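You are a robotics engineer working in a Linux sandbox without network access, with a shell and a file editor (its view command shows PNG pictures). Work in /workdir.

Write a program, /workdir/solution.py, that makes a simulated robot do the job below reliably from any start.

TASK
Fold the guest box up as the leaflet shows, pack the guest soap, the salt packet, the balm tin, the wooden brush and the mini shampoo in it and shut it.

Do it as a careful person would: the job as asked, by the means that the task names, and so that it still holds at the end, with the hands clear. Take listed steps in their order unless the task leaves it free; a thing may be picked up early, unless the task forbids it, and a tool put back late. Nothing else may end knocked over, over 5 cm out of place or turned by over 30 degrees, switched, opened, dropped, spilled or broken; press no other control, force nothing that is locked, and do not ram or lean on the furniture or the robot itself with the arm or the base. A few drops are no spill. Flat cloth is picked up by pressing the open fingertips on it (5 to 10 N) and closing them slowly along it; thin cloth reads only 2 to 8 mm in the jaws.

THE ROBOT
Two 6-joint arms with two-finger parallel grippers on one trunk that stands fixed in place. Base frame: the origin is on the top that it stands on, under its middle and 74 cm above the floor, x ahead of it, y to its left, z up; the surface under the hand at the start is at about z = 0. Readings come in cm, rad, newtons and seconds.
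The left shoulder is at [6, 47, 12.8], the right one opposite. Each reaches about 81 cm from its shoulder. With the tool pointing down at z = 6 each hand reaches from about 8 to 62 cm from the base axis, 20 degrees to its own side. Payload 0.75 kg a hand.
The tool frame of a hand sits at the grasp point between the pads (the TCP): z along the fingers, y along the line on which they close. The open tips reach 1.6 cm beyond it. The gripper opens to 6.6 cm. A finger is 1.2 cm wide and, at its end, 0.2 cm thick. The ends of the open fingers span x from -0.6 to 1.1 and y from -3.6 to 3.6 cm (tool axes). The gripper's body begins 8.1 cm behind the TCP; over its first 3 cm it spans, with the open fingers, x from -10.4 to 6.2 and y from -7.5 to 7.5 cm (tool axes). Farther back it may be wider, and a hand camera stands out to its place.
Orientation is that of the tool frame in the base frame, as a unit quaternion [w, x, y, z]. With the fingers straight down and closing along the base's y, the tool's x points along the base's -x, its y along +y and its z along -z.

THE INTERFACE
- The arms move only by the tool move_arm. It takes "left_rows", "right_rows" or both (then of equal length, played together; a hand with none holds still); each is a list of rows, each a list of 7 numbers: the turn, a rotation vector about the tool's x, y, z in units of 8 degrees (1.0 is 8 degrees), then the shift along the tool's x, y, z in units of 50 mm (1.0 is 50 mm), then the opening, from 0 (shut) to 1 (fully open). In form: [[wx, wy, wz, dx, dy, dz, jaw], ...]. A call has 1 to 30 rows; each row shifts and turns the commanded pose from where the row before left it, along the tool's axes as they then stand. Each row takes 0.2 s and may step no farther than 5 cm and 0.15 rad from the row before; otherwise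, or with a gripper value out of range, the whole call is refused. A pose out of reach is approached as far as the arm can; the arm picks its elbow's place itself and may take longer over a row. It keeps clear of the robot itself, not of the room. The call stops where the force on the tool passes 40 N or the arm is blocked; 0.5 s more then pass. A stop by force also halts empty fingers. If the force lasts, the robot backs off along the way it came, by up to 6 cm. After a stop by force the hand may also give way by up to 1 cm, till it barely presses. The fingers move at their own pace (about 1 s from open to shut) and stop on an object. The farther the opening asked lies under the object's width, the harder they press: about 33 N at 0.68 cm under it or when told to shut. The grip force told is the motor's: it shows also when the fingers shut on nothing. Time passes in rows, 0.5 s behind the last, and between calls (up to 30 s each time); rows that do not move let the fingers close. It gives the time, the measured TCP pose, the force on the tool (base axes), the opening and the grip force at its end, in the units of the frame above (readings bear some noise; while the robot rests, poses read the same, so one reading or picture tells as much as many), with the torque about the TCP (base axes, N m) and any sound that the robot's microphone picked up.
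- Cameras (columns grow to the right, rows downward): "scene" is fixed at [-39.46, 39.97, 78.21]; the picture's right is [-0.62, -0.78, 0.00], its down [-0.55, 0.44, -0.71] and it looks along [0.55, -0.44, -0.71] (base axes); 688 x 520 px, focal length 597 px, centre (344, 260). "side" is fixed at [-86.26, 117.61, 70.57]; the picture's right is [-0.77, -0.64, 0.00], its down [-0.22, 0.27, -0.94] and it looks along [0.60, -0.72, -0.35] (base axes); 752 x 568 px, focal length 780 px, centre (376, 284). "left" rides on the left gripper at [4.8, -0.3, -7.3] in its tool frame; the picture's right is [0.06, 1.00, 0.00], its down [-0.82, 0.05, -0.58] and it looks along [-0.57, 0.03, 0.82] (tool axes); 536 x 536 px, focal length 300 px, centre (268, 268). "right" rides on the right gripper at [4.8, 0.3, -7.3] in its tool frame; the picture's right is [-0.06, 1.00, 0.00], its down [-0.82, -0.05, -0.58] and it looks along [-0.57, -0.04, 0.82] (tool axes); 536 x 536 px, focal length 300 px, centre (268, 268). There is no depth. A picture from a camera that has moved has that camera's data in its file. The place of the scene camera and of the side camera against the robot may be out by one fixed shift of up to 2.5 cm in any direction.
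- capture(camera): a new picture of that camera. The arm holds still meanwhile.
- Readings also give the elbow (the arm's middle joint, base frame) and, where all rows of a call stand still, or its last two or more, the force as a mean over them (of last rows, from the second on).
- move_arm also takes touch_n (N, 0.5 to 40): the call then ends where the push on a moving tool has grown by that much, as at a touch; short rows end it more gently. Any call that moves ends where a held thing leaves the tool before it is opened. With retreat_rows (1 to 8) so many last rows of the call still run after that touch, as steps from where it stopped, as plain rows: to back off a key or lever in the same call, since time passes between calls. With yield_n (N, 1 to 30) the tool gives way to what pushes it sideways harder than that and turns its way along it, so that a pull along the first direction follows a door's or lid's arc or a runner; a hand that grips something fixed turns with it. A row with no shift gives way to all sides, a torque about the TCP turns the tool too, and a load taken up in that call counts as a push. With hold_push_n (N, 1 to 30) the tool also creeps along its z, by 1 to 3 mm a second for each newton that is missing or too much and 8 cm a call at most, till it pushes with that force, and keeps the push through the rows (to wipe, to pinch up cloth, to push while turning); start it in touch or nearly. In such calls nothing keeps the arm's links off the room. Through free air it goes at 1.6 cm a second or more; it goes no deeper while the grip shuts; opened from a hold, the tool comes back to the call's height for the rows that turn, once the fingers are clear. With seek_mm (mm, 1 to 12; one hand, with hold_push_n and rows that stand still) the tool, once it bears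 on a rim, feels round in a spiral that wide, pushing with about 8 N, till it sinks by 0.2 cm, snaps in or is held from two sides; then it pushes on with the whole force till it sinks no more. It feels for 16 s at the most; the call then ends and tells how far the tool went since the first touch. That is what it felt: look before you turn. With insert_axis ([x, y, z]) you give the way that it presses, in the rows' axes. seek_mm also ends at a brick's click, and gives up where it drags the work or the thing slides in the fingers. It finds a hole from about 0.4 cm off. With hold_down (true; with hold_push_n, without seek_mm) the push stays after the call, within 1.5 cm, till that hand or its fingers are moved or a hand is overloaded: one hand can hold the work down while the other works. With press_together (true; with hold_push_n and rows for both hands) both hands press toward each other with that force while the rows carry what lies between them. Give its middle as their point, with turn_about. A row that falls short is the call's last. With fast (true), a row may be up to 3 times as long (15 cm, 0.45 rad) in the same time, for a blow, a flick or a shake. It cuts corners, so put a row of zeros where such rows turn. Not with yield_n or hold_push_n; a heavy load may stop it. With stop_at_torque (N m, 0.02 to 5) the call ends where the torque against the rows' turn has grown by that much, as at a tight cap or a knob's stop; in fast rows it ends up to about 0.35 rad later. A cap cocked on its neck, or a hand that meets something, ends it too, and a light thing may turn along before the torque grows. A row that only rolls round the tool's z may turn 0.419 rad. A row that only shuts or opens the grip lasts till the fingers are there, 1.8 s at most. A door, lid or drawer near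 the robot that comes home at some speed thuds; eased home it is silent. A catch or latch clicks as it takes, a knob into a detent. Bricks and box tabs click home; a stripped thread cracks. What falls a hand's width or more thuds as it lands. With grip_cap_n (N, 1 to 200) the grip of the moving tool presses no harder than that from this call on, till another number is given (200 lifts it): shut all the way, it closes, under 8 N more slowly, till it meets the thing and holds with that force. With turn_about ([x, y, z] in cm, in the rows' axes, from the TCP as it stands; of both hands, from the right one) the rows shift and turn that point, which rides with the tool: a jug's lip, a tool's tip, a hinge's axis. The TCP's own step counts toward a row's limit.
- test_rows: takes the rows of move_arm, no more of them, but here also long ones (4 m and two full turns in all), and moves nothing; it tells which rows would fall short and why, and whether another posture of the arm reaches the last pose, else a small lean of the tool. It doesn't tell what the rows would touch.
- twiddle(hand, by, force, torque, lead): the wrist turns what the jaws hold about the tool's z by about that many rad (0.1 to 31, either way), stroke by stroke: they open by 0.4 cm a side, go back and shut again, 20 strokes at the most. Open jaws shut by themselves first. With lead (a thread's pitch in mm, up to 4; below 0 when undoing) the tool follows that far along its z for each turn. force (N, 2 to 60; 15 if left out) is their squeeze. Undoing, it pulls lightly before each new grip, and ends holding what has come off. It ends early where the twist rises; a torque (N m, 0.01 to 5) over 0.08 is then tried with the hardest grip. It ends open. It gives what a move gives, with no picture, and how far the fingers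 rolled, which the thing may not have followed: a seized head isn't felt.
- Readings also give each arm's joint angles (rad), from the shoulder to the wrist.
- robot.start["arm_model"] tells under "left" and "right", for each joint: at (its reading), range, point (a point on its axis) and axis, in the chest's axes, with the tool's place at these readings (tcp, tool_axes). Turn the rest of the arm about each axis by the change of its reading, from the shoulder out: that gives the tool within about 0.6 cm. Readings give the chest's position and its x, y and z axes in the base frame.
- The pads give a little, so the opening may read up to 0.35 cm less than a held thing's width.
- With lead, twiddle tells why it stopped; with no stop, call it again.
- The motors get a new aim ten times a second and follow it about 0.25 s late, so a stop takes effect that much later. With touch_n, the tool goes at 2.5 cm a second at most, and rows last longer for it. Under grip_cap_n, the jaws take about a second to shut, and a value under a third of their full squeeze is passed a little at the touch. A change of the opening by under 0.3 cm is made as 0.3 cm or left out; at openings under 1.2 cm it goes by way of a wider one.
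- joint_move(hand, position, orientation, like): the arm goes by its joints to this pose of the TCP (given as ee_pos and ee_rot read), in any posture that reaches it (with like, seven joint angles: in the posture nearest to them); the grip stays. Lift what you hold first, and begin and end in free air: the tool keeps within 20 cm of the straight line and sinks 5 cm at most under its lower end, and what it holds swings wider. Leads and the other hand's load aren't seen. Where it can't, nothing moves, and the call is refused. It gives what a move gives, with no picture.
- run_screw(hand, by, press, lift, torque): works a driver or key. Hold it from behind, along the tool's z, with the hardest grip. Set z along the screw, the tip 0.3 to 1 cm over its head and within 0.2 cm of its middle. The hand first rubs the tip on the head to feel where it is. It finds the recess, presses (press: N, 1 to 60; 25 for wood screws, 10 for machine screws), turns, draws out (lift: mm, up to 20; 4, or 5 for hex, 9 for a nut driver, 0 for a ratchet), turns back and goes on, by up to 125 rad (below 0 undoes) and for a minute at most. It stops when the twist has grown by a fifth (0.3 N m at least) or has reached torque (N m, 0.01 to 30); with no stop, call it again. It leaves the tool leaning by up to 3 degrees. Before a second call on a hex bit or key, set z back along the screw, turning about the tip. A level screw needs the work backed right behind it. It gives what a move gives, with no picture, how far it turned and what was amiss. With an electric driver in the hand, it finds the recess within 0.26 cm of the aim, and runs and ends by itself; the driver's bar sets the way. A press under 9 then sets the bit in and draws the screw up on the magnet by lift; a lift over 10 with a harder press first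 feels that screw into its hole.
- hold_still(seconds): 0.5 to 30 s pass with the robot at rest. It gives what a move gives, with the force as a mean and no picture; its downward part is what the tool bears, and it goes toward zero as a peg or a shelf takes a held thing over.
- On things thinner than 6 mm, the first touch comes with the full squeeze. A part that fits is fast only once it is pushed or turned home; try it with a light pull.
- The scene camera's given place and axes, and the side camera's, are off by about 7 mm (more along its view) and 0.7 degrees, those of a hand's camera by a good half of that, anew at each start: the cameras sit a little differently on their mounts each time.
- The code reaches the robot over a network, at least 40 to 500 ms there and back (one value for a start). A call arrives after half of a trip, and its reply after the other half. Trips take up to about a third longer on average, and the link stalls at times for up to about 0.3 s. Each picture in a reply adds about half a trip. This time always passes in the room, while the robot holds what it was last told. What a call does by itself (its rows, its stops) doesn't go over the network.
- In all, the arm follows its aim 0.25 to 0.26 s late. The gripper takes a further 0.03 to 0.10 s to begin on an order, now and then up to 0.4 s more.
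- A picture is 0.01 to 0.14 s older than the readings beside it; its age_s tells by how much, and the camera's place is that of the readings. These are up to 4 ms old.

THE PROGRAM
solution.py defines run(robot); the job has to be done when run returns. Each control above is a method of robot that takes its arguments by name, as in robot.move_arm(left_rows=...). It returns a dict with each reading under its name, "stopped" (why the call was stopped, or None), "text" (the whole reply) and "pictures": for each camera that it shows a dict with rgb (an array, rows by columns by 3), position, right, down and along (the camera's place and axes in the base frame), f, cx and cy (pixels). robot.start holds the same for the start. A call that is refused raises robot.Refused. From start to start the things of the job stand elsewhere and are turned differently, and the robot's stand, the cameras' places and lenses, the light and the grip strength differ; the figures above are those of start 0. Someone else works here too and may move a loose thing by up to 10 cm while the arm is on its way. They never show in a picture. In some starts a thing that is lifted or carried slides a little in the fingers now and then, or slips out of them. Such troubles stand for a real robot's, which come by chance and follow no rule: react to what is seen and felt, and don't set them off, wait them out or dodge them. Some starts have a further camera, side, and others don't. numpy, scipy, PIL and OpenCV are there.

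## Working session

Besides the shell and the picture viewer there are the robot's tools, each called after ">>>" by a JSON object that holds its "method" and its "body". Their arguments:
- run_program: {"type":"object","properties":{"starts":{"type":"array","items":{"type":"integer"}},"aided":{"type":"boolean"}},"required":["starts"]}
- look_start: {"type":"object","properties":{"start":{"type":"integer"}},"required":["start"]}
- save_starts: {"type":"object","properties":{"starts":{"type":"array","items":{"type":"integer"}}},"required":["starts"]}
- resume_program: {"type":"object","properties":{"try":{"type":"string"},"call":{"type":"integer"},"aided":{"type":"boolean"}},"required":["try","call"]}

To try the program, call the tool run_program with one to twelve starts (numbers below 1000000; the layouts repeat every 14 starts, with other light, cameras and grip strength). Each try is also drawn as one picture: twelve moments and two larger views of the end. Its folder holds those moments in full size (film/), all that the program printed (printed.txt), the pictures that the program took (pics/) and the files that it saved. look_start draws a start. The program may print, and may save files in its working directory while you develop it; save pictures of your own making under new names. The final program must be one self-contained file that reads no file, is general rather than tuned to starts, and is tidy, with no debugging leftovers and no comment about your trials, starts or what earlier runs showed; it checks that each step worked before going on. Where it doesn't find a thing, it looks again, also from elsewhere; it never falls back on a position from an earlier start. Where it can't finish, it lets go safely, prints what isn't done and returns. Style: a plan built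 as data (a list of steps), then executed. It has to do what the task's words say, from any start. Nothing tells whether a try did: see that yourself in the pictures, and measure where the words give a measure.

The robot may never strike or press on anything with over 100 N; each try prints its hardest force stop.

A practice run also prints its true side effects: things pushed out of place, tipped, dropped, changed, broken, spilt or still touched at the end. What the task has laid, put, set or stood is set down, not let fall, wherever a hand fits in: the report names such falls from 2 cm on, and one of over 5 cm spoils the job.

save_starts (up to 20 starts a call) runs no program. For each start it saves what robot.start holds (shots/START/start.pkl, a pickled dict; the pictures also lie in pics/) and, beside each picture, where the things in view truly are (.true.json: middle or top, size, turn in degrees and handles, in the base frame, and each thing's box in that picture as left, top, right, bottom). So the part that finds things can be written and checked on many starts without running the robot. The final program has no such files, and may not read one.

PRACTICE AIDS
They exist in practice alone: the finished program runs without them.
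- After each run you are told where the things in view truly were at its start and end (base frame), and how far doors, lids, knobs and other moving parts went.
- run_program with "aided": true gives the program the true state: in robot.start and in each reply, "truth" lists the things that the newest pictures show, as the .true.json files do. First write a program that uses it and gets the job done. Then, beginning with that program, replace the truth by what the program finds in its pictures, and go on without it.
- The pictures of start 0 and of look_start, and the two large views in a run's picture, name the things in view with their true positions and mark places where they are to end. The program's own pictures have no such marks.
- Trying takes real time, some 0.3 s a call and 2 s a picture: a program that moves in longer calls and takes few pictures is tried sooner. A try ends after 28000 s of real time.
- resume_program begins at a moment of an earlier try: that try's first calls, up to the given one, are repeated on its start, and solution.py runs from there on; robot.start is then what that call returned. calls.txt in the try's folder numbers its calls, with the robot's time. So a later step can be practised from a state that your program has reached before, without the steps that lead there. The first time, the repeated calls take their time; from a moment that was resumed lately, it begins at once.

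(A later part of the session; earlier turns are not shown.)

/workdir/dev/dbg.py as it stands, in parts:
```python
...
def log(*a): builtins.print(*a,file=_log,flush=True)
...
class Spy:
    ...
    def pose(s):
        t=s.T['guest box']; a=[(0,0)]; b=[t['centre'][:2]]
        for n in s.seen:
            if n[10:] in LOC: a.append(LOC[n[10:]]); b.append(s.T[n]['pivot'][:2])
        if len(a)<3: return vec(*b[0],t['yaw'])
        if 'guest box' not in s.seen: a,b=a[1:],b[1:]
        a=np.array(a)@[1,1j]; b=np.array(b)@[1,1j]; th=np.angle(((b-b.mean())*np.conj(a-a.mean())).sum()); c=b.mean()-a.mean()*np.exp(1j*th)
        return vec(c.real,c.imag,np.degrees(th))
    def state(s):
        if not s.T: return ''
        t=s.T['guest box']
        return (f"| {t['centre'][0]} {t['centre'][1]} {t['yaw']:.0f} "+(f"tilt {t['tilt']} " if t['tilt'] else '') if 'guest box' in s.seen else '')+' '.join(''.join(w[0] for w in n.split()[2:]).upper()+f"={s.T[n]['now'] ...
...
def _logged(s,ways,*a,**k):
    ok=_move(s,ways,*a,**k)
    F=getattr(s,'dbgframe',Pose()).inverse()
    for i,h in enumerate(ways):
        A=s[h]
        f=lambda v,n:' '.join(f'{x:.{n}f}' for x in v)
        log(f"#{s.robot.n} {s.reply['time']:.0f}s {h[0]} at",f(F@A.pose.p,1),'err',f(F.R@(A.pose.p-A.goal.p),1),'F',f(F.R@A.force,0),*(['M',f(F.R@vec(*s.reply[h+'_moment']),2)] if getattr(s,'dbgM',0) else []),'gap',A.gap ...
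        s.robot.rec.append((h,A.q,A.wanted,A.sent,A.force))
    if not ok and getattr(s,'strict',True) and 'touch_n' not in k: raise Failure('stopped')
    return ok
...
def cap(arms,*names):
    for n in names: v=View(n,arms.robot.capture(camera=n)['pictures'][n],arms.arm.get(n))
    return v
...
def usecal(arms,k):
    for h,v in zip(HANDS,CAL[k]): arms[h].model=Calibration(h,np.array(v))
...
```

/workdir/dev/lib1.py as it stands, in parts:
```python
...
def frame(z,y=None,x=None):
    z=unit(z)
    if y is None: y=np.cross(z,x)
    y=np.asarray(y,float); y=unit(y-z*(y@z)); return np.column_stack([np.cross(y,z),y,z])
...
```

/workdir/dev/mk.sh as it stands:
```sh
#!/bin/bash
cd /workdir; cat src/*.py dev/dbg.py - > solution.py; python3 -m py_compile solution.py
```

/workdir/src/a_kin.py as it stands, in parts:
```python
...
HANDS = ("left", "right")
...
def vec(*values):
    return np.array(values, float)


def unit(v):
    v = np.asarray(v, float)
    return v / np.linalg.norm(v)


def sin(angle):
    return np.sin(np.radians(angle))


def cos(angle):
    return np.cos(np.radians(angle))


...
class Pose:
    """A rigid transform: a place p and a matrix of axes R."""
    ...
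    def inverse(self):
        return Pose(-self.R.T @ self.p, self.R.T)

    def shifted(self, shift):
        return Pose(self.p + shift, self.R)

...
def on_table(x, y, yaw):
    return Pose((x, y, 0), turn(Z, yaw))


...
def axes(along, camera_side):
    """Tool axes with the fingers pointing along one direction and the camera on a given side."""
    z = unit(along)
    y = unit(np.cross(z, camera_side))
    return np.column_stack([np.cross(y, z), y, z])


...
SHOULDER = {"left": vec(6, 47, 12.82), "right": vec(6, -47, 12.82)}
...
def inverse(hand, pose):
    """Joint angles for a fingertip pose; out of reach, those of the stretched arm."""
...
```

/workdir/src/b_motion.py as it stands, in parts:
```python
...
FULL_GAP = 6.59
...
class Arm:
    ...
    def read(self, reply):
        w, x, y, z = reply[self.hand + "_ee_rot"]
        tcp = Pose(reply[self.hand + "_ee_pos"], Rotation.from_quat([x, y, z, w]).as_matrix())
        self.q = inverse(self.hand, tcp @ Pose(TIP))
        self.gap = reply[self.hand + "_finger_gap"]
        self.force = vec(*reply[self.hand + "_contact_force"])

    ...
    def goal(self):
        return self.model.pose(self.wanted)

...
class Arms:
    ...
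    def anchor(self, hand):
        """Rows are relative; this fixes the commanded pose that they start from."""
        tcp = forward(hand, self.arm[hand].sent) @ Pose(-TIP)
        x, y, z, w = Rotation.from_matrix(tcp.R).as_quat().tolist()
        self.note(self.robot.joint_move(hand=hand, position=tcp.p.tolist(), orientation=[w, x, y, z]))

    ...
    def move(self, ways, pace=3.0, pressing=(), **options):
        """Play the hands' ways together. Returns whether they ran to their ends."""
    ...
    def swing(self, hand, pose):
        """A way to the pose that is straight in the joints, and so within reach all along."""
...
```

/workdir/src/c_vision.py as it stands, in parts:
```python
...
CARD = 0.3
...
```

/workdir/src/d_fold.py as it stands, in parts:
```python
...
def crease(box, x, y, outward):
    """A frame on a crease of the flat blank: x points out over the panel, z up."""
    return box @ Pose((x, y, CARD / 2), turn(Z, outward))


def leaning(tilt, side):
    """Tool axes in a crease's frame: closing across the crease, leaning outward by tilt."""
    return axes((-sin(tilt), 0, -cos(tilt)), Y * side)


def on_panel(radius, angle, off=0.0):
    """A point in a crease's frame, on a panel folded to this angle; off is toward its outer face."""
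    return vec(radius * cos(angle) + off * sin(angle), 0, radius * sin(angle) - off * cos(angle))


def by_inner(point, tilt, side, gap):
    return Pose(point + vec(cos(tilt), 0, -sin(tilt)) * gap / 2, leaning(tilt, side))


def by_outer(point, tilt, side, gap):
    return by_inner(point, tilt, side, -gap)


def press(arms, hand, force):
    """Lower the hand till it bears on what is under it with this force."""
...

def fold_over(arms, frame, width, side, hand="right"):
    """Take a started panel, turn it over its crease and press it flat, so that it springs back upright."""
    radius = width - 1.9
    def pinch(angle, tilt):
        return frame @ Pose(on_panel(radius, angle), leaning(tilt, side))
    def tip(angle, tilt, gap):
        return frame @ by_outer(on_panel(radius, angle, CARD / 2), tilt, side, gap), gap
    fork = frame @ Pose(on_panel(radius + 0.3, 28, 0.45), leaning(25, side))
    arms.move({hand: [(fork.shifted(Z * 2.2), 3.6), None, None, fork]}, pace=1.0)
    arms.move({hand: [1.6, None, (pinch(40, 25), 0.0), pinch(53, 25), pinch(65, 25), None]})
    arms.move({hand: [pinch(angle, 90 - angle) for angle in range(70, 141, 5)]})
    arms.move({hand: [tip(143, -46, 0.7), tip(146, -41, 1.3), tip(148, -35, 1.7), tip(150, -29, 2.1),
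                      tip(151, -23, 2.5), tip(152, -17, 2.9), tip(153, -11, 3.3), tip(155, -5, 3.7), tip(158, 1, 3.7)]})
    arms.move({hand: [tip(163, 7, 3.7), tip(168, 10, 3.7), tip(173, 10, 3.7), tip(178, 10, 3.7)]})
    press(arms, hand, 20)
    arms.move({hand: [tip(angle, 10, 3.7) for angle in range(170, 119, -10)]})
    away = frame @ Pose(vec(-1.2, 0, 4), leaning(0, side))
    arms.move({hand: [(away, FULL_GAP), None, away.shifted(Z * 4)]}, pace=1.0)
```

```bash
cd /workdir && python3 - <<'EOF'
s=open('src/d_fold.py').read()
i=s.index('def fold_over')
s=s[:i]+'''def fold_over(arms, frame, width, side, hand="right", upto=140, flat=False):
    """Take a started panel and turn it well over its crease, so that it springs back about upright."""
    radius = width - 1.9
    def pinch(angle, tilt):
        return frame @ Pose(on_panel(radius, angle), leaning(tilt, side))
    def tip(angle, tilt, gap):
        return frame @ by_outer(on_panel(radius, angle, CARD / 2), tilt, side, gap), gap
    fork = frame @ Pose(on_panel(radius + 0.3, 28, 0.45), leaning(25, side))
    arms.move({hand: [(fork.shifted(Z * 2.2), 3.6), None, None, fork]}, pace=1.0)
    arms.move({hand: [1.6, None, (pinch(40, 25), 0.0), pinch(53, 25), pinch(65, 25), None]})
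    arms.move({hand: [pinch(angle, 90 - angle) for angle in range(70, upto + 1, 5)]})
    if not flat:
        arms.move({hand: [pinch(angle, 90 - angle) for angle in range(upto - 5, 79, -5)]
                   + [3.0, None, None, pinch(80, 10).shifted(Z * 5)]})
        return
    arms.move({hand: [tip(143, -46, 0.7), tip(146, -41, 1.3), tip(148, -35, 1.7), tip(150, -29, 2.1),
                      tip(151, -23, 2.5), tip(152, -17, 2.9), tip(153, -11, 3.3), tip(155, -5, 3.7), tip(158, 1, 3.7)]})
    arms.move({hand: [tip(163, 7, 3.7), tip(168, 10, 3.7), tip(173, 10, 3.7), tip(178, 10, 3.7)]})
    press(arms, hand, 20)
    arms.move({hand: [tip(angle, 10, 3.7) for angle in range(170, 119, -10)]})
    away = frame @ Pose(vec(-1.2, 0, 4), leaning(0, side))
    arms.move({hand: [(away, FULL_GAP), None, away.shifted(Z * 4)]}, pace=1.0)


def drag(arms, start, end, spot, hand="right"):
    """Slide the flat blank under two pressing fingertips."""
    grip = on_table(*start).inverse() @ Pose(on_table(*start) @ vec(*spot, CARD), axes(-Z, SHOULDER[hand] - on_table(*start) @ vec(*spot, 0)))
    first = on_table(*start) @ grip
    arms.move({hand: [FULL_GAP] + arms.swing(hand, first.shifted(Z * 7)) + [first.shifted(Z), first]})
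    press(arms, hand, 13)
    grip = on_table(*start).inverse() @ arms[hand].goal
    arms.move({hand: [on_table(*(start + (end - start) * s)) @ grip for s in np.linspace(0.1, 1, 10)]}, pace=1.2, pressing=[hand])
    arms.move({hand: [arms[hand].goal.shifted(Z * 4)]})


def hold(arms, point, hand="left", back=Y):
    R = axes(-0.7 * unit(back) - Z, back)
    touch = Pose(point + Z * 0.3, R)
    arms.move({hand: [0.0] + arms.swing(hand, touch.shifted(Z * 8)) + [touch.shifted(Z), touch]})
    arms.move({hand: [touch.shifted(1.2 * unit(back) - 1.9 * Z)]}, pace=0.6, pressing=[hand])


def fold_ear(arms, box, sx, sy, lean=0, hand="right"):
    """Push a side's ear round with one finger, then squeeze it flat against the side."""
    R = box.R @ axes((0, sin(lean), -cos(lean)), -Y)
    def at(inner, outer, v, z=3.2):
        p = vec(sx * (9.64 + (inner + outer) / 2), sy * (8.83 + v) + 2 * sin(lean), z)
        return Pose(box @ p, R), outer - inner
    arms.move({hand: [2.0] + arms.swing(hand, at(3.6, 5.6, 3.2, 9)[0]) + [at(3.6, 5.6, 3.2)]})
    arms.move({hand: [at(2, 4, 3.2), at(0.5, 3.6, 3.3), at(-0.5, 3.6, 3.3), at(-1.5, 3.6, 3.2)]}, pace=1.0)
    arms.move({hand: [at(-2.4, 3.6, 2.5), at(-3, 3.5, 1.5), at(-3, 3.5, 0)]}, pace=1.0)
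    arms.move({hand: [at(-3, 2.5, -0.6), at(-3, 1.5, -1.2), at(-2.8, 0.7, -1.8), at(-2.4, 0.4, -2.4), at(-1.8, 0.3, -2.9)]}, pace=1.0)
    arms.move({hand: [at(-1.1, 0.3, -3.1), at(0, 0, -3.2), None, None]}, pace=1.0)
    arms.move({hand: [at(-1.2, 0.4, -3.1), at(-2.3, 0.5, -2.5), at(-3, 0.7, -1.5), at(-3, 1.5, -0.5), at(-3, 2.5, 0.7), at(-3, 3.5, 2), at(-3, 3.5, 2.2, 9)]}, pace=1.5)


'''
open('src/d_fold.py','w').write(s)
EOF
dev/mk.sh <<'EOF'
def experiment(arms,spy):
    usecal(arms,0)
    for h in HANDS: arms.anchor(h)
    drag(arms,spy.pose(),vec(7.5,-22.5,0),(0,0))
    for s,side in ((1,-1),(-1,1)):
        for op in (prise,fold_over):
            F=crease(on_table(*spy.pose()),9.64*s,-2,0 if s>0 else 180); arms.dbgframe=F
            op(arms,F,5.31,side)
    cap(arms,'scene')
    arms.dbgframe=B=on_table(*spy.pose())
    hold(arms,B@vec(6.5,27,CARD))
    for sx,sy,lean in ((-1,-1,0),(1,-1,0),(1,1,0),(-1,1,25)):
        arms.dbgframe=B=on_table(*spy.pose())
        fold_ear(arms,B,sx,sy,lean)
    cap(arms,'scene')
EOF
```

```text
(no output)
```

>>> {"method": "resume_program", "body": {"try": "007_start0", "call": 25, "aided": true}}

```text
start 0: the program ran to its end; ended at 98 s after 11 calls; force stops 1, the hardest at 40 N; side effects: guest box is still touched; picture: runs/024_start0/film.png
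truly, at the start (base frame, cm): guest box middle [6.9, -17.6, 0.2], turned -6.0 degrees; guest soap middle [36.8, -44.6, 1.1], turned 117.0 degrees; guest box inside top [6.9, -17.5, 0.3], turned -6.0 degrees; salt packet middle [38.5, 27.4, 1.1], turned -124.0 degrees; balm tin middle [25.6, -33.0, 1.0], turned 54.0 degrees; wooden brush middle [4.0, 30.7, 1.1], turned 99.0 degrees; mini shampoo middle [23.2, 28.4, 1.1], turned -113.0 degrees; guest box leaflet middle [38.9, -0.6, 13.3], turned -77.0 degrees; guest box right lid wing middle [20.5, 4.6, 0.2], turned to 0.0 degrees (shut 90.0, open 0.0); guest box right side middle [19.2, -18.9, 0.2], turned to 0.0 degrees (shut 90.0, open 0.0); guest box right front ear middle [18.0, -30.6, 0.2], turned to -0.0 degrees (shut 90.0, open 0.0); guest box right back ear middle [20.3, -7.2, 0.2], turned to 0.0 degrees (shut 90.0, open 0.0); guest box lid flap middle [10.3, 16.2, 0.2], turned to 0.0 degrees (shut 90.0, open 0.0); guest box lid middle [9.2, 5.4, 0.2], turned to 0.0 degrees (shut 90.0, open 0.0); pocket tissue pack middle [54.0, 37.0, 5.3], turned -98.0 degrees; guest box front wall middle [5.7, -29.4, 0.2], turned to -0.0 degrees (shut 90.0, open 0.0)
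truly, at the end (base frame, cm): guest box middle [7.4, -20.9, 0.2], turned -3.0 degrees; guest soap middle [36.8, -44.6, 1.1], turned 117.0 degrees; guest box inside top [7.4, -20.7, 0.3], turned -3.0 degrees; salt packet middle [38.5, 27.4, 1.1], turned -124.0 degrees; balm tin middle [25.6, -33.0, 1.0], turned 54.0 degrees; wooden brush middle [4.0, 30.7, 1.1], turned 99.0 degrees; mini shampoo middle [23.2, 28.4, 1.1], turned -113.0 degrees; guest box right side middle [19.7, -21.6, 0.2], turned to 0.2 degrees (shut 90.0, open 0.0); guest box right front ear middle [19.0, -33.4, 0.2], turned to 0.0 degrees (shut 90.0, open 0.0); guest box right back ear middle [20.4, -9.9, 0.2], turned to 0.2 degrees (shut 90.0, open 0.0); guest box front wall middle [6.7, -32.7, 0.2], turned to 0.0 degrees (shut 90.0, open 0.0); guest box wall top middle [6.5, -35.7, 0.2], turned to 0.0 degrees (shut 90.0, open 0.0); guest box back wall middle [8.1, -9.1, 0.2], turned to 0.0 degrees (shut 90.0, open 0.0); guest box inner wall middle [6.3, -38.6, 0.2], turned to -0.0 degrees (shut 90.0, open 0.0); guest box left side middle [-4.9, -20.1, 0.2], turned to 0.0 degrees (shut 90.0, open 0.0); guest box right lid wing middle [20.1, 1.9, 0.2], turned to 0.1 degrees (shut 90.0, open 0.0)
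truly, parts that move: guest box right lid wing turns from 90 (shut) to 0 (open) degrees: 0 at the start, 0 to 0.1 on the way, 0.1 at the end; guest box right side turns from 90 (shut) to 0 (open) degrees: 0 at the start, 0 to 0.2 on the way, 0.2 at the end; guest box right front ear turns from 90 (shut) to 0 (open) degrees: -0 at the start, -0 to -0 on the way, 0 at the end; guest box right back ear turns from 90 (shut) to 0 (open) degrees: 0 at the start, 0 to 0.2 on the way, 0.2 at the end; guest box lid flap turns from 90 (shut) to 0 (open) degrees: 0 at the start, 0 to 0 on the way, 0 at the end; guest box lid turns from 90 (shut) to 0 (open) degrees: 0 at the start, 0 to 0 on the way, 0 at the end; guest box front wall turns from 90 (shut) to 0 (open) degrees: -0 at the start, -0 to -0 on the way, 0 at the end; guest box wall top turns from 90 (shut) to 0 (open) degrees: -0 at the start, -0 to -0 on the way, 0 at the end
```

```bash
cd /workdir && cut -c1-200 runs/024_start0/log.txt
```

```text
#3 87s r at 6.9 -17.7 0.2 err 0.0 -0.1 -0.1 F 0 1 2 gap 6.59 0 | 6.9 -17.6 -6 
#4 88s r at 6.9 -17.7 0.2 err 0.0 -0.1 0.2 F -1 -4 21 gap 6.59 0 | 6.9 -17.6 -6 
#5 89s r at 6.9 -17.7 0.2 err 0.0 -0.1 0.0 F 0 -4 15 gap 6.59 0 | 6.9 -17.6 -6 
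#6 91s r at 7.4 -22.1 0.2 err -0.1 0.4 -0.0 F -1 5 6 gap 6.59 0 | 7.3 -20.9 -3 
#7 92s r at 7.5 -22.5 4.2 err -0.0 0.0 -0.0 F 0 -0 -3 gap 6.59 0 | 7.3 -21.0 -3 
#8 95s r at 2.7 -0.2 0.2 err 0.1 -0.2 -0.0 F -0 1 1 gap 6.59 0 | 7.3 -21.0 -3 
#9 96s r at 2.7 -0.2 -0.1 err 0.0 -0.2 0.1 F -0 -0 7 gap 6.59 0 | 7.3 -21.0 -3 
#10 97s r at 2.7 -0.2 -0.1 err 0.0 -0.2 0.3 F -1 -6 20 gap 6.59 0 | 7.3 -21.0 -3 
   !! ['stopped in row 1 (right hand): the force on the tool passed its limit at 40 N (the readings are from after the stop); the commanded pose is now the measured one']
#11 98s r at 2.5 -0.1 -0.0 err 0.0 0.0 0.0 F -0 -1 7 gap 6.04 1 | 7.4 -20.9 -3 
FAIL stopped
```

```bash
cd /workdir && dev/mk.sh <<'EOF'
def prise2(arms, frame, width, side, f0, f1, capn, hand="right"):
    arm = arms[hand]
    above = frame @ by_inner(vec((width - FULL_GAP) / 2, 0, 0.3), 2, side, FULL_GAP)
    arms.move({hand: [FULL_GAP] + arms.swing(hand, above.shifted(Z * 7)) + [above.shifted(Z), above]})
    press(arms, hand, f0)
    arms.move({hand: [width+0.1,None,None]})
    press(arms, hand, f1)
    arms.move({hand: [0.0]}, grip_cap_n=capn)
    if abs(arm.gap - width) > 0.9:
        arms.move({hand: [arm.goal.shifted(Z*4),FULL_GAP]}, grip_cap_n=200); return
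    gap, held = arm.gap, frame.inverse() @ arm.goal
    pin = held.p - X * gap / 2 + Z * 0.1
    way = [frame @ by_inner(pin - Z * 0.2 * sin(tilt), tilt, side, gap) for tilt in range(-3, -56, -4)]
    arms.move({hand: way}, pressing=[hand])
    clear = frame @ by_inner(pin, -27, side, gap)
    arms.move({hand: way[:5:-1] + [(clear.shifted(Z * 0.7), FULL_GAP), clear.shifted(Z * 1.4), clear.shifted(Z * 3)]},
              grip_cap_n=200)
def experiment(arms,spy):
    usecal(arms,0); arms.dbgM=1
    for h in HANDS: arms.anchor(h)
    for s,side,f0,f1 in ((1,-1,8,10),(-1,1,8,16)):
        F=crease(on_table(*spy.pose()),9.64*s,-2,0 if s>0 else 180); arms.dbgframe=F
        prise2(arms,F,5.31,side,f0,f1,19)
EOF
```

```text
(no output)
```

>>> {"method": "resume_program", "body": {"try": "024_start0", "call": 32, "aided": true}}

```text
start 0: the program ran to its end; ended at 133 s after 18 calls; force stops 0; side effects: none; picture: runs/025_start0/film.png
truly, at the start (base frame, cm): guest box middle [6.9, -17.6, 0.2], turned -6.0 degrees; guest soap middle [36.8, -44.6, 1.1], turned 117.0 degrees; guest box inside top [6.9, -17.5, 0.3], turned -6.0 degrees; salt packet middle [38.5, 27.4, 1.1], turned -124.0 degrees; balm tin middle [25.6, -33.0, 1.0], turned 54.0 degrees; wooden brush middle [4.0, 30.7, 1.1], turned 99.0 degrees; mini shampoo middle [23.2, 28.4, 1.1], turned -113.0 degrees; guest box leaflet middle [38.9, -0.6, 13.3], turned -77.0 degrees; guest box right lid wing middle [20.5, 4.6, 0.2], turned to 0.0 degrees (shut 90.0, open 0.0); guest box right side middle [19.2, -18.9, 0.2], turned to 0.0 degrees (shut 90.0, open 0.0); guest box right front ear middle [18.0, -30.6, 0.2], turned to -0.0 degrees (shut 90.0, open 0.0); guest box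 right back ear middle [20.3, -7.2, 0.2], turned to 0.0 degrees (shut 90.0, open 0.0); guest box lid flap middle [10.3, 16.2, 0.2], turned to 0.0 degrees (shut 90.0, open 0.0); guest box lid middle [9.2, 5.4, 0.2], turned to 0.0 degrees (shut 90.0, open 0.0); pocket tissue pack middle [54.0, 37.0, 5.3], turned -98.0 degrees; guest box front wall middle [5.7, -29.4, 0.2], turned to -0.0 degrees (shut 90.0, open 0.0)
truly, at the end (base frame, cm): guest box middle [7.2, -20.8, 0.2], turned -3.0 degrees; guest soap middle [36.8, -44.6, 1.1], turned 117.0 degrees; guest box inside top [7.2, -20.6, 0.3], turned -3.0 degrees; salt packet middle [38.5, 27.4, 1.1], turned -124.0 degrees; balm tin middle [25.6, -33.0, 1.0], turned 54.0 degrees; wooden brush middle [4.0, 30.7, 1.1], turned 99.0 degrees; mini shampoo middle [23.2, 28.4, 1.1], turned -113.0 degrees; guest box left side middle [-5.1, -20.1, 0.2], turned to 0.0 degrees (shut 90.0, open 0.0); guest box left front ear middle [-5.8, -31.8, 0.2], turned to 0.1 degrees (shut 90.0, open 0.0); guest box left back ear middle [-4.4, -8.3, 0.2], turned to 0.3 degrees (shut 90.0, open 0.0); guest box front wall middle [6.5, -32.6, 0.2], turned to 0.2 degrees (shut 90.0, open 0.0); guest box wall top middle [6.3, -35.6, 0.2], turned to -0.0 degrees (shut 90.0, open 0.0); guest box back wall middle [7.9, -9.0, 0.2], turned to 0.0 degrees (shut 90.0, open 0.0); guest box inner wall middle [6.2, -38.5, 0.2], turned to -0.0 degrees (shut 90.0, open 0.0); guest box right side middle [19.5, -21.5, 0.2], turned to 0.0 degrees (shut 90.0, open 0.0); guest box right front ear middle [18.8, -33.3, 0.2], turned to 0.0 degrees (shut 90.0, open 0.0)
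truly, parts that move: guest box right lid wing turns from 90 (shut) to 0 (open) degrees: 0 at the start, 0 to 0.1 on the way, 0.1 at the end; guest box right side turns from 90 (shut) to 0 (open) degrees: 0 at the start, 0 to 1.3 on the way, 0 at the end; guest box right front ear turns from 90 (shut) to 0 (open) degrees: -0 at the start, -0 to -0 on the way, 0 at the end; guest box right back ear turns from 90 (shut) to 0 (open) degrees: 0 at the start, 0 to 0.2 on the way, 0.2 at the end; guest box lid flap turns from 90 (shut) to 0 (open) degrees: 0 at the start, 0 to 0 on the way, 0 at the end; guest box lid turns from 90 (shut) to 0 (open) degrees: 0 at the start, 0 to 0 on the way, 0 at the end; guest box front wall turns from 90 (shut) to 0 (open) degrees: -0 at the start, -0 to 0.3 on the way, 0.2 at the end; guest box wall top turns from 90 (shut) to 0 (open) degrees: -0 at the start, -0 to -0 on the way, -0 at the end
```

```bash
cd /workdir && cut -c1-200 runs/025_start0/log.txt; tail -5 runs/024_start0/calls.txt | cut -c1-400
```

```text
#3 97s r at 2.7 -0.1 0.2 err 0.1 -0.1 0.0 F 1 1 1 M -0.07 0.02 -0.01 gap 6.59 0 | 7.3 -21.0 -3 
#4 98s r at 2.7 -0.2 -0.0 err 0.0 -0.2 -0.0 F -1 0 2 M -0.09 0.04 0.01 gap 6.59 0 | 7.3 -21.0 -3 
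#5 98s r at 2.7 -0.2 -0.0 err 0.0 -0.2 0.1 F 1 -3 10 M -0.14 0.34 0.07 gap 6.59 0 | 7.3 -21.0 -3 
#6 100s r at 2.4 -0.1 -0.0 err -0.2 -0.1 0.1 F -2 -3 11 M -0.04 0.40 0.00 gap 5.66 8 | 7.5 -20.9 -3 
#7 106s r at 2.9 -0.1 -0.0 err 0.3 -0.1 0.1 F 2 -4 15 M -0.14 0.50 -0.02 gap 4.58 17 | 7.4 -20.9 -3 RS=1
#8 109s r at 1.7 -0.3 1.8 err 0.0 -0.3 -0.2 F 1 -1 1 M 0.03 0.09 0.03 gap 0.0 25 | 7.5 -20.9 -3 
#9 112s r at 2.4 0.1 4.1 err -0.0 0.1 0.0 F -0 0 -2 M 0.07 0.02 0.06 gap 6.59 0 | 7.5 -20.9 -3 
#10 115s r at 2.5 0.0 0.3 err -0.2 0.0 0.1 F 1 -0 2 M 0.06 0.07 -0.01 gap 6.59 0 | 7.5 -20.9 -3 
#11 116s r at 2.5 0.0 0.2 err -0.2 0.0 0.1 F 0 -0 1 M 0.08 0.08 -0.01 gap 6.59 0 | 7.5 -20.9 -3 
#12 117s r at 2.5 0.1 0.0 err -0.1 0.1 0.1 F -0 -0 1 M 0.09 0.04 0.01 gap 6.59 0 | 7.5 -20.9 -3 
#13 118s r at 2.6 0.1 -0.1 err -0.1 0.1 0.2 F -0 1 8 M 0.09 0.28 -0.05 gap 6.59 0 | 7.5 -20.9 -3 
#14 120s r at 2.5 -0.0 -0.1 err -0.1 -0.0 0.2 F -1 1 12 M 0.12 0.32 0.02 gap 5.72 10 | 7.5 -20.9 -3 
#15 121s r at 2.5 -0.0 -0.1 err -0.1 -0.0 0.3 F -2 1 13 M 0.21 0.35 -0.03 gap 5.7 9 | 7.5 -20.9 -3 
#16 126s r at 2.8 -0.0 -0.0 err 0.1 -0.0 0.3 F 2 2 19 M 0.18 0.54 -0.03 gap 4.83 18 | 7.7 -20.8 -3 LS=1
#17 130s r at 1.5 0.3 1.7 err -0.1 0.3 -0.2 F 1 0 1 M -0.02 0.06 -0.04 gap 0.0 26 | 7.2 -20.8 -3 
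#18 133s r at 2.3 -0.1 3.8 err -0.1 -0.1 -0.1 F 1 1 -3 M -0.04 0.05 -0.02 gap 6.59 0 | 7.2 -20.8 -3 
32 92.5 s move_arm
33 95.0 s move_arm
34 95.9 s move_arm
35 96.7 s move_arm
36 97.6 s move_arm
```

```bash
cd /workdir && for r in 008 009 010 011 012 013 014; do echo "=== $r"; sed -n '/^def experiment/,$p' runs/${r}_start0/solution.py | cut -c1-170 | head -24; done
```

```text
=== 008
def experiment(arms,spy):
    log(spy.start['text'])
    P={'left':[Pose((14,10,8),axes((0,0,-1),-Y)),Pose((14,-12,8),axes((0,-0.5,-1),-Y))],'right':[Pose((14,-22,8),axes((0,0,-1),Y)),Pose((20,-30,10),axes((-0.7,0,-1),Y))]}
    for i in range(2):
        for h in ('right','left'): jmove(arms,h,P[h][i])
        log(arms.reply['text'])
        q0={h:arms[h].wanted.copy() for h in HANDS}
        for d in [1,2,3,4,3.5,3,2.5,2,1.5,1,0,-1,-2,-3,-2.5,-2,-1.5,-1,0,1,2,3,-3,3]:
            arms.move({h:[arms[h].model.pose(q0[h]+np.radians(d)*vec(1,1,-1,1,1,1))] for h in HANDS},pace=1)
=== 009
def experiment(arms,spy):
    usecal(arms,0)
    for h in HANDS: arms.anchor(h)
    B=on_table(*spy.pose()); arms.dbgframe=B
    # drag the blank out from under the mast
    P=Pose(B@vec(0,6,0),axes((0,0,-1),X))
    arms.move({'right':[0.0]+arms.swing('right',P.shifted(Z*5))+[P.shifted(Z*1.5)]})
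    arms.move({'right':[P.shifted(Z*0.6)]},pace=0.5)
    arms.move({'right':[P.shifted(Z*0.3)]},pace=0.5)
    arms.move({'right':[P.shifted(Z*-0.1)]},pace=0.5)
    arms.move({'right':[P.shifted(vec(3,2,-0.1))]},pace=0.5)
    arms.move({'right':[P.shifted(vec(3,2,8)),P.shifted(vec(13,-8,8))]})
    B=on_table(*spy.pose()); arms.dbgframe=B; log(spy.pose())
    H=Pose(B@vec(4,8,0),axes((0,-0.5,-1),X))
    arms.move({'left':[0.0]+arms.swing('left',H.shifted(Z*5))+[H.shifted(Z*1.5)]})
    arms.move({'left':[H.shifted(Z*0.3)]},pace=0.5)
    arms.move({'left':[H.shifted(vec(0,0.5,-1.7))]},pace=0.5)
    B=on_table(*spy.pose()); arms.dbgframe=B; log(spy.pose())
    R=B.R@axes((-sin(45),0,-cos(45)),Y)
    T=lambda x,z:Pose(B@vec(x,-2,z),R)
    arms.move({'right':[T(16.5,4),T(16.5,1)]})
    for x,z in [(16.5,0.3),(16.5,0),(16.5,-0.15),(15.5,-0.15),(15,-0.15),(14.6,-0.15),(14.2,-0.15),(14.1,0.2),(14,0.6),(13.8,1.0),(13,1.5),(12,2),(11,2.5)]:
        arms.move({'right':[T(x,z)]},pace=0.3)
    cap(arms,'right','scene')
=== 010
def experiment(arms,spy):
    usecal(arms,0)
    for h in HANDS: arms.anchor(h)
    B=on_table(*spy.pose()); arms.dbgframe=B
    P=Pose(B@vec(0,6,0),axes((0,0,-1),-Y))
    arms.move({'right':[0.0]+arms.swing('right',P.shifted(Z*5))+[P.shifted(Z*1.5)]})
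    arms.move({'right':[P.shifted(Z*-0.1),P.shifted(vec(3,2,-0.1))]},pace=0.5)
    arms.move({'right':[P.shifted(vec(3,2,8)),P.shifted(vec(13,-8,8))]})
    B=on_table(*spy.pose()); arms.dbgframe=B; log(spy.pose())
    H=Pose(B@vec(4,8,0),axes((0,-0.5,-1),Y))
    arms.move({'left':[0.0]+arms.swing('left',H.shifted(Z*5))+[H.shifted(Z*1.5)]})
    arms.move({'left':[H.shifted(Z*0.3),H.shifted(vec(0,0.5,-1.7))]},pace=0.5)
    B=on_table(*spy.pose()); arms.dbgframe=B; log(spy.pose())
    R=B.R@axes((-sin(45),0,-cos(45)),-Y)
    T=lambda x,z:Pose(B@vec(x,-2,z),R)
    arms.move({'right':[T(16.5,4),T(16.5,1)]})
    for x,z in [(16.5,0.3),(16.5,0),(16.5,-0.15),(15.5,-0.15),(15,-0.15),(14.6,-0.15),(14.2,-0.15),(14.1,0.2),(14,0.6),(13.8,1.0),(13,1.5),(12,2),(11,2.5)]:
        arms.move({'right':[T(x,z)]},pace=0.3)
    cap(arms,'right','scene')
    arms.move({'right':[T(14,4),T(17,6)]},pace=1)
    arms.move({'right':[None]*10})
=== 011
def experiment(arms,spy):
    usecal(arms,0)
    for h in HANDS: arms.anchor(h)
    B=on_table(*spy.pose()); arms.dbgframe=B
    H=Pose(B@vec(4,11,0),axes((0,-0.6,-1),Y))
    arms.move({'left':[0.0]+arms.swing('left',H.shifted(Z*5))+[H.shifted(Z*1.5)]})
    arms.move({'left':[H.shifted(Z*0.3),H.shifted(vec(0,1.0,-1.7))]},pace=0.5)
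    B=on_table(*spy.pose()); arms.dbgframe=B; log(spy.pose())
    R=B.R@axes((-sin(20),0,-cos(20)),-Y)
    T=lambda x,z:by_finger(B@vec(x,-4,z),R,X)
    log('offset',B.inverse()@T(0,0).p)
    arms.move({'right':arms.swing('right',T(16,4))+[T(16,1)]})
    for x,z in [(16,0.3),(16,0),(16,-0.15),(15,-0.15),(14.6,-0.15),(14.2,-0.15),(14.1,0.2),(14,0.6),(13.8,1.0),(13,1.5),(12,2),(11,2.5)]:
        arms.move({'right':[T(x,z)]},pace=0.3)
    cap(arms,'right','scene')
    arms.move({'right':[T(14,4),T(17,6)]},pace=1)
    arms.move({'right':[None]*10})
=== 012
def experiment(arms,spy):
    usecal(arms,0)
    for h in HANDS: arms.anchor(h)
    B=on_table(*spy.pose()); arms.dbgframe=B
    H=Pose(B@vec(4,7.5,0),axes((0,-0.7,-1),Y))
    arms.move({'left':[0.0]+arms.swing('left',H.shifted(Z*5))+[H.shifted(Z*1.5)]})
    arms.move({'left':[H.shifted(Z*0.3),H.shifted(vec(0,1.2,-1.9))]},pace=0.5)
    B=on_table(*spy.pose()); arms.dbgframe=B; log(spy.pose())
    R=B.R@axes((-sin(45),0,-cos(45)),-Y)
    T=lambda x,z:by_finger(B@vec(x,-6,z),R,X)
    log('offset',B.inverse()@T(0,0).p)
    arms.move({'right':arms.swing('right',T(15.5,4))+[T(15.5,1)]})
    for x,z in [(15.5,0.3),(15.5,-0.1),(15,-0.1),(14.6,-0.1),(14.2,-0.1),(13.8,-0.1),(13.4,-0.1),(13.4,0.1),(13.4,0.3),(13.4,0.6),(13.2,1.0),(13,1.5),(12,2),(11,2.5)]:
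        arms.move({'right':[T(x,z)]},pace=0.3)
    cap(arms,'right','scene')
    arms.move({'right':[T(14,4),T(17,6)]},pace=1)
    arms.move({'right':[None]*10})
=== 013
def experiment(arms,spy):
    usecal(arms,0)
    for h in HANDS: arms.anchor(h)
    B=on_table(*spy.pose()); arms.dbgframe=B
    Rt=lambda t:B.R@axes((-sin(t),0,-cos(t)),-Y)
    A=lambda x,z,t,gap=FULL_GAP:by_finger(B@vec(x,-4,z),Rt(t),-X,gap)
    arms.move({'right':arms.swing('right',A(8.75,4,2.6))+[A(8.75,1,2.6)]})
    arms.move({'right':[A(8.75,-0.25,2.6)]},pace=0.4)
    arms.move({'right':[0.0,None,None,None]},grip_cap_n=7)
    g=arms['right'].gap; x=8.75+(FULL_GAP-g)/2
    for t in (0,-3,-6,-10,-20,-30,-45):
        arms.move({'right':[A(x,-0.15,t,g)]},pace=0.4)
    cap(arms,'right','scene')
    arms.move({'right':[FULL_GAP,None,None,None]},grip_cap_n=200)
    arms.move({'right':[A(x-1.5,1.5,-45,g)]},pace=0.4)
    arms.move({'right':[None]*10})
    arms.move({'right':[None]*30})
=== 014
def experiment(arms,spy):
    usecal(arms,0)
    for h in HANDS: arms.anchor(h)
    B=on_table(*spy.pose()); arms.dbgframe=B
    Rt=lambda t:B.R@axes((-sin(t),0,-cos(t)),-Y)
    A=lambda x,z,t,gap=FULL_GAP:by_finger(B@vec(x,-4,z),Rt(t),-X,gap)
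    arms.move({'right':arms.swing('right',A(8.75,4,2.6))+[A(8.75,1,2.6)]})
    arms.move({'right':[A(8.75,-0.3,2.6)]},pace=0.4)
    arms.move({'right':[0.0]},grip_cap_n=14)
    g=arms['right'].gap; x=8.75+(FULL_GAP-g)/2
    for t in (-10,-20,-30,-45):
        arms.move({'right':[A(x,-0.35,t,g)]},pace=0.6)
    cap(arms,'right','scene')
    arms.move({'right':[A(x,0.6,-45,g)]},pace=0.6)
    arms.move({'right':[FULL_GAP]},grip_cap_n=200)
    arms.move({'right':[A(x-1.5,2,-45,g)]},pace=0.4)
    arms.move({'right':[None]*30})
```

```bash
cd /workdir && for r in 012; do echo "=== $r"; cut -c1-170 runs/${r}_start0/log.txt | head -22; done; cat runs/013_start0/log.txt | cut -c1-150 | head -12
```

```text
=== 012
#3 t=88 l goal [4.  7.5 1.5] at [4.04 7.55 1.31] F [-0. -1.  1.] gap 0.0 dq [ 0.1  0.3 -0.4 -0.1  0.6 -0.1] box [6.9, -17.6, 0.2] -6 
#4 t=90 l goal [ 3.88  8.69 -1.9 ] at [4.01 7.39 0.49] F [-0. -2. 21.] gap 0.0 dq [-0.1 -1.4 -1.4 -0.2 -0.3 -0.2] box [6.9, -17.7, 0.2] -6 
[  6.9  -17.74  -5.64]
offset [-2.33 -6.    2.33]
#5 t=94 r goal [13.17 -6.    3.33] at [13.06 -5.98  3.37] F [0. 1. 2.] gap 6.59 dq [ 0.2 -0.4  0.3  0.1 -0.3  0.4] box [6.9, -17.7, 0.2] -6 
#6 t=95 r goal [13.17 -6.    2.63] at [13.07 -6.03  2.55] F [0. 1. 2.] gap 6.59 dq [ 0.1  0.   0.2 -0.  -0.2  0.2] box [6.9, -17.7, 0.2] -6 
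#7 t=96 r goal [13.17 -6.    2.23] at [13.09 -6.05  2.44] F [ 1. -2.  9.] gap 6.52 dq [-0.  -0.4  0.2  0.1  0.2  0.5] box [6.9, -17.7, 0.2] -6 
#8 t=97 r goal [12.67 -6.    2.23] at [13.03 -6.05  2.39] F [ 7. -1.  6.] gap 6.57 dq [-0.3 -0.6 -0.1 -0.4 -0.2  0.4] box [6.9, -17.7, 0.2] -6 
#9 t=98 r goal [12.27 -6.    2.23] at [12.73 -5.97  2.42] F [7. 2. 5.] gap 6.59 dq [-0.5 -0.6 -0.2 -0.2 -0.3  0.2] box [6.9, -17.7, 0.2] -6 
#10 t=99 r goal [11.87 -6.    2.23] at [12.43 -5.94  2.43] F [6. 1. 5.] gap 6.59 dq [-0.6 -0.6 -0.3 -0.2 -0.2  0.1] box [6.9, -17.7, 0.2] -6 
#11 t=100 r goal [11.47 -6.    2.23] at [12.11 -5.89  2.41] F [8. 1. 4.] gap 6.59 dq [-0.7 -0.6 -0.3 -0.2 -0.4  0.1] box [6.7, -17.6, 0.2] -7 
#12 t=102 r goal [11.07 -6.    2.23] at [11.71 -5.92  2.42] F [9. 2. 5.] gap 6.59 dq [-0.7 -0.6 -0.3 -0.2 -0.4  0.2] box [6.5, -17.5, 0.2] -8 
#13 t=102 r goal [11.07 -6.    2.43] at [11.57 -5.99  2.44] F [ 7. -0. -2.] gap 6.59 dq [-0.5 -0.3 -0.2 -0.3 -0.5  0. ] box [6.4, -17.4, 0.2] -8 
#14 t=103 r goal [11.07 -6.    2.63] at [11.49 -6.05  2.61] F [ 5. -1. -2.] gap 6.59 dq [-0.5 -0.1 -0.2 -0.3 -0.3 -0.1] box [6.4, -17.4, 0.2] -9 
#15 t=104 r goal [11.07 -6.    2.93] at [11.45 -6.07  2.78] F [ 3. -2. -4.] gap 6.59 dq [-0.3  0.3 -0.4 -0.6 -0.1  0.2] box [6.3, -17.4, 0.2] -9 RS=3
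#16 t=106 r goal [10.87 -6.    3.33] at [10.93 -5.96  3.28] F [ 2.  1. -1.] gap 6.59 dq [-0.   0.2 -0.1 -0.  -0.   0. ] box [6.3, -17.4, 0.2] -9 RS=1
#17 t=106 r goal [10.67 -6.    3.83] at [10.64 -6.07  3.79] F [ 2.  1. -2.] gap 6.59 dq [-0.1 -0.1  0.2  0.  -0.2 -0.1] box [6.3, -17.4, 0.2] -9 RS=1
#18 t=108 r goal [ 9.67 -6.    4.33] at [ 9.76 -6.03  4.16] F [ 1.  2. -2.] gap 6.59 dq [-0.1  0.5 -0.2 -0.1  0.  -0.3] box [6.3, -17.4, 0.2] -9 RS=1
#19 t=109 r goal [ 8.67 -6.    4.83] at [ 8.8  -5.96  4.69] F [ 2.  2. -2.] gap 6.59 dq [-0.   0.1 -0.1 -0.2 -0.4  0.1] box [6.3, -17.4, 0.2] -9 RS=1
#20 cap right box [6.3, -17.4, 0.2] -9 RS=1
#21 cap scene box [6.3, -17.4, 0.2] -9 RS=1
#22 t=113 r goal [14.67 -6.    8.33] at [14.79 -6.04  8.31] F [-2. -1.  0.] gap 6.59 dq [-0.1  0.2 -0.2 -0.2  0.1 -0.4] box [6.3, -17.4, 0.2] -9 RS=1
#3 t=86 r goal [12.04 -4.    0.85] at [12.04 -4.09  0.94] F [1. 1. 1.] gap 6.59 dq [-0.1 -0.3  0.2  0.1  0.  -0.3] box [6.9, -17.6, 0.2] -6 
#4 t=88 r goal [12.04 -4.   -0.4 ] at [12.06 -4.03  0.11] F [-2. -6. 24.] gap 6.55 dq [-0.  -1.  -0.1 -0.1  0.8  0.3] box [6.9, -17.6, 0.2] -6 
#5 t=94 r goal [12.04 -4.   -0.4 ] at [12.08 -3.97  0.11] F [-0. -5. 22.] gap 5.93 dq [-0.2 -1.  -0.1  0.3  0.6 -0.2] box [7.2, -17.6, 0.2] -6 
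#6 t=95 r goal [12.04 -4.   -0.15] at [12.09 -3.96  0.23] F [2. 0. 8.] gap 5.93 dq [-0.3 -0.8  0.1  0.5  0.2 -0.7] box [7.2, -17.6, 0.2] -6 RS=3
#7 t=96 r goal [12.04 -4.    0.01] at [12.09 -3.95  0.38] F [-0. -2. 11.] gap 5.93 dq [-0.3 -0.8  0.   0.5  0.2 -0.6] box [7.2, -17.6, 0.2] -6 RS=6
#8 t=97 r goal [12.03 -4.    0.16] at [12.1  -3.95  0.55] F [-0. -1.  8.] gap 5.91 dq [-0.3 -0.9  0.   0.4  0.2 -0.6] box [7.2, -17.6, 0.2] -6 RS=10
#9 t=98 r goal [12.   -4.    0.36] at [12.   -3.86  0.7 ] F [1. 1. 1.] gap 4.54 dq [ 0.1 -0.8  0.2 -0.1 -0.2  0.1] box [7.5, -17.6, 0.2] -5 
#10 t=100 r goal [11.87 -4.    0.86] at [11.83 -4.05  1.06] F [-1.  0.  1.] gap 2.15 dq [ 0.2 -0.5  0.1 -0.1  0.3  0.3] box [7.5, -17.6, 0.2] -5 
#11 t=101 r goal [11.65 -4.    1.33] at [11.62 -4.07  1.26] F [0. 1. 1.] gap 0.06 dq [-0.   0.1  0.1  0.1 -0.1 -0. ] box [7.5, -17.6, 0.2] -5 
#12 t=102 r goal [11.18 -4.    1.95] at [11.07 -3.9   2.1 ] F [ 1. -2.  1.] gap 0.0 dq [ 0.1 -0.4 -0.2  0.3  0.  -0.2] box [7.5, -17.6, 0.2] -5 
#13 cap right box [7.5, -17.6, 0.2] -5 
#14 cap scene box [7.5, -17.6, 0.2] -5 
```

```bash
cd /workdir && python3 - <<'EOF'
s=open('dev/dbg.py').read()
s=s.replace("    for i,h in enumerate(ways):\n        A=s[h]","    for i,h in enumerate(ways if not getattr(s,'quiet',0) or not ok else []):\n        A=s[h]")
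s=s.replace("f(F@A.pose.p,1),'err',f(F.R@(A.pose.p-A.goal.p),1)","f(F@A.pose.p,getattr(s,'dig',1)),'err',f(F.R@(A.pose.p-A.goal.p),1)")
open('dev/dbg.py','w').write(s)
EOF
dev/mk.sh <<'EOF'
def press(arms, hand, force, tol=2):
    arm = arms[hand]
    stiffness = min(55, 35000 / np.sum((arm.goal.p - SHOULDER[hand])[:2] ** 2))
    for _ in range(8):
        missing = force - arm.force[2]
        if abs(missing) < tol: return
        arms.move({hand: [arm.goal.shifted(-Z * missing / stiffness)]}, pace=0.4, pressing=[hand])
def prise2(arms, frame, width, side, f1, capn, hand="right"):
    arm = arms[hand]; arms.quiet=1; log('--',f1,capn)
    above = frame @ by_inner(vec(width - FULL_GAP+0.35, 0, 0.3), 2.5, side, FULL_GAP)
    arms.move({hand: [FULL_GAP] + arms.swing(hand, above.shifted(Z * 4)) + [above.shifted(Z), above]})
    press(arms, hand, 8)
    arms.move({hand: [width-1,None,None,None]},grip_cap_n=8)
    press(arms, hand, f1); arms.quiet=0
    arms.move({hand: [width-1.4,None,None]}, grip_cap_n=capn)
    gap, held = arm.gap, frame.inverse() @ arm.goal
    pin = held.p - X * gap / 2 + Z * 0.12
    way = [frame @ by_inner(pin - Z * 0.2 * sin(tilt), tilt, side, gap) for tilt in range(0, -57, -4)]
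    for part in (way[:4],way[4:7],way[7:]):
        arms.move({hand: part}, pressing=[hand])
        if arm.gap<width-1: break
    ok=arm.gap>width-1; arms.quiet=1
    clear = frame @ by_inner(pin, -27, side, gap)
    arms.move({hand: (way[:6:-1] if ok else []) + [(clear.shifted(Z * 0.9), FULL_GAP), clear.shifted(Z * 1.6), clear.shifted(Z * 3)]},
              grip_cap_n=200)
    log(arms.robot.state())
    return ok
def experiment(arms,spy):
    usecal(arms,0); arms.dbgM=1; arms.dig=2
    for h in HANDS: arms.anchor(h)
    for s,side,T in ((1,-1,((22,18),(26,22),(30,26))),(-1,1,((26,10),(26,13),(26,16),(26,19),(26,22)))):
      for f1,c in T:
        F=crease(on_table(*spy.pose()),9.64*s,-2,0 if s>0 else 180); arms.dbgframe=F
        if prise2(arms,F,5.31,side,f1,c): break
EOF
```

```text
(no output)
```

>>> {"method": "resume_program", "body": {"try": "024_start0", "call": 32, "aided": true}}

```text
start 0: the program ran to its end; ended at 236 s after 69 calls; force stops 0; side effects: none; picture: runs/026_start0/film.png
truly, at the start (base frame, cm): guest box middle [6.9, -17.6, 0.2], turned -6.0 degrees; guest soap middle [36.8, -44.6, 1.1], turned 117.0 degrees; guest box inside top [6.9, -17.5, 0.3], turned -6.0 degrees; salt packet middle [38.5, 27.4, 1.1], turned -124.0 degrees; balm tin middle [25.6, -33.0, 1.0], turned 54.0 degrees; wooden brush middle [4.0, 30.7, 1.1], turned 99.0 degrees; mini shampoo middle [23.2, 28.4, 1.1], turned -113.0 degrees; guest box leaflet middle [38.9, -0.6, 13.3], turned -77.0 degrees; guest box right lid wing middle [20.5, 4.6, 0.2], turned to 0.0 degrees (shut 90.0, open 0.0); guest box right side middle [19.2, -18.9, 0.2], turned to 0.0 degrees (shut 90.0, open 0.0); guest box right front ear middle [18.0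, -30.6, 0.2], turned to -0.0 degrees (shut 90.0, open 0.0); guest box right back ear middle [20.3, -7.2, 0.2], turned to 0.0 degrees (shut 90.0, open 0.0); guest box lid flap middle [10.3, 16.2, 0.2], turned to 0.0 degrees (shut 90.0, open 0.0); guest box lid middle [9.2, 5.4, 0.2], turned to 0.0 degrees (shut 90.0, open 0.0); pocket tissue pack middle [54.0, 37.0, 5.3], turned -98.0 degrees; guest box front wall middle [5.7, -29.4, 0.2], turned to -0.0 degrees (shut 90.0, open 0.0)
truly, at the end (base frame, cm): guest box middle [6.7, -20.0, 0.2], turned -3.0 degrees; guest soap middle [36.8, -44.6, 1.1], turned 117.0 degrees; guest box inside top [6.7, -19.9, 0.3], turned -3.0 degrees; salt packet middle [38.5, 27.4, 1.1], turned -124.0 degrees; balm tin middle [25.6, -33.0, 1.0], turned 54.0 degrees; wooden brush middle [4.0, 30.7, 1.1], turned 99.0 degrees; mini shampoo middle [23.2, 28.4, 1.1], turned -113.0 degrees; guest box left side middle [-5.2, -19.4, 1.6], turned to 33.1 degrees (shut 90.0, open 0.0); guest box left front ear middle [-5.8, -31.1, 1.6], turned to 0.1 degrees (shut 90.0, open 0.0); guest box left back ear middle [-4.5, -7.6, 1.6], turned to 0.2 degrees (shut 90.0, open 0.0); guest box front wall middle [6.0, -31.8, 0.2], turned to 0.1 degrees (shut 90.0, open 0.0); guest box wall top middle [5.9, -34.8, 0.2], turned to -0.0 degrees (shut 90.0, open 0.0); guest box back wall middle [7.4, -8.2, 0.2], turned to -0.0 degrees (shut 90.0, open 0.0); guest box inner wall middle [5.7, -37.7, 0.2], turned to -0.0 degrees (shut 90.0, open 0.0); guest box right side middle [18.7, -20.7, 1.4], turned to 28.0 degrees (shut 90.0, open 0.0); guest box left lid wing middle [-3.2, 4.1, 0.2], turned to 0.1 degrees (shut 90.0, open 0.0)
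truly, parts that move: guest box right lid wing turns from 90 (shut) to 0 (open) degrees: 0 at the start, 0 to 0.1 on the way, 0.1 at the end; guest box right side turns from 90 (shut) to 0 (open) degrees: 0 at the start, 0 to 61.7 on the way, 28 at the end; guest box right front ear turns from 90 (shut) to 0 (open) degrees: -0 at the start, -0 to -0 on the way, -0 at the end; guest box right back ear turns from 90 (shut) to 0 (open) degrees: 0 at the start, 0 to 0.1 on the way, 0.1 at the end; guest box lid flap turns from 90 (shut) to 0 (open) degrees: 0 at the start, 0 to 0 on the way, 0 at the end; guest box lid turns from 90 (shut) to 0 (open) degrees: 0 at the start, 0 to 0 on the way, 0 at the end; guest box front wall turns from 90 (shut) to 0 (open) degrees: -0 at the start, -0 to 0.2 on the way, 0.1 at the end; guest box left side turns from 90 (shut) to 0 (open) degrees: 0 at the start, 0 to 69.5 on the way, 33.1 at the end
```

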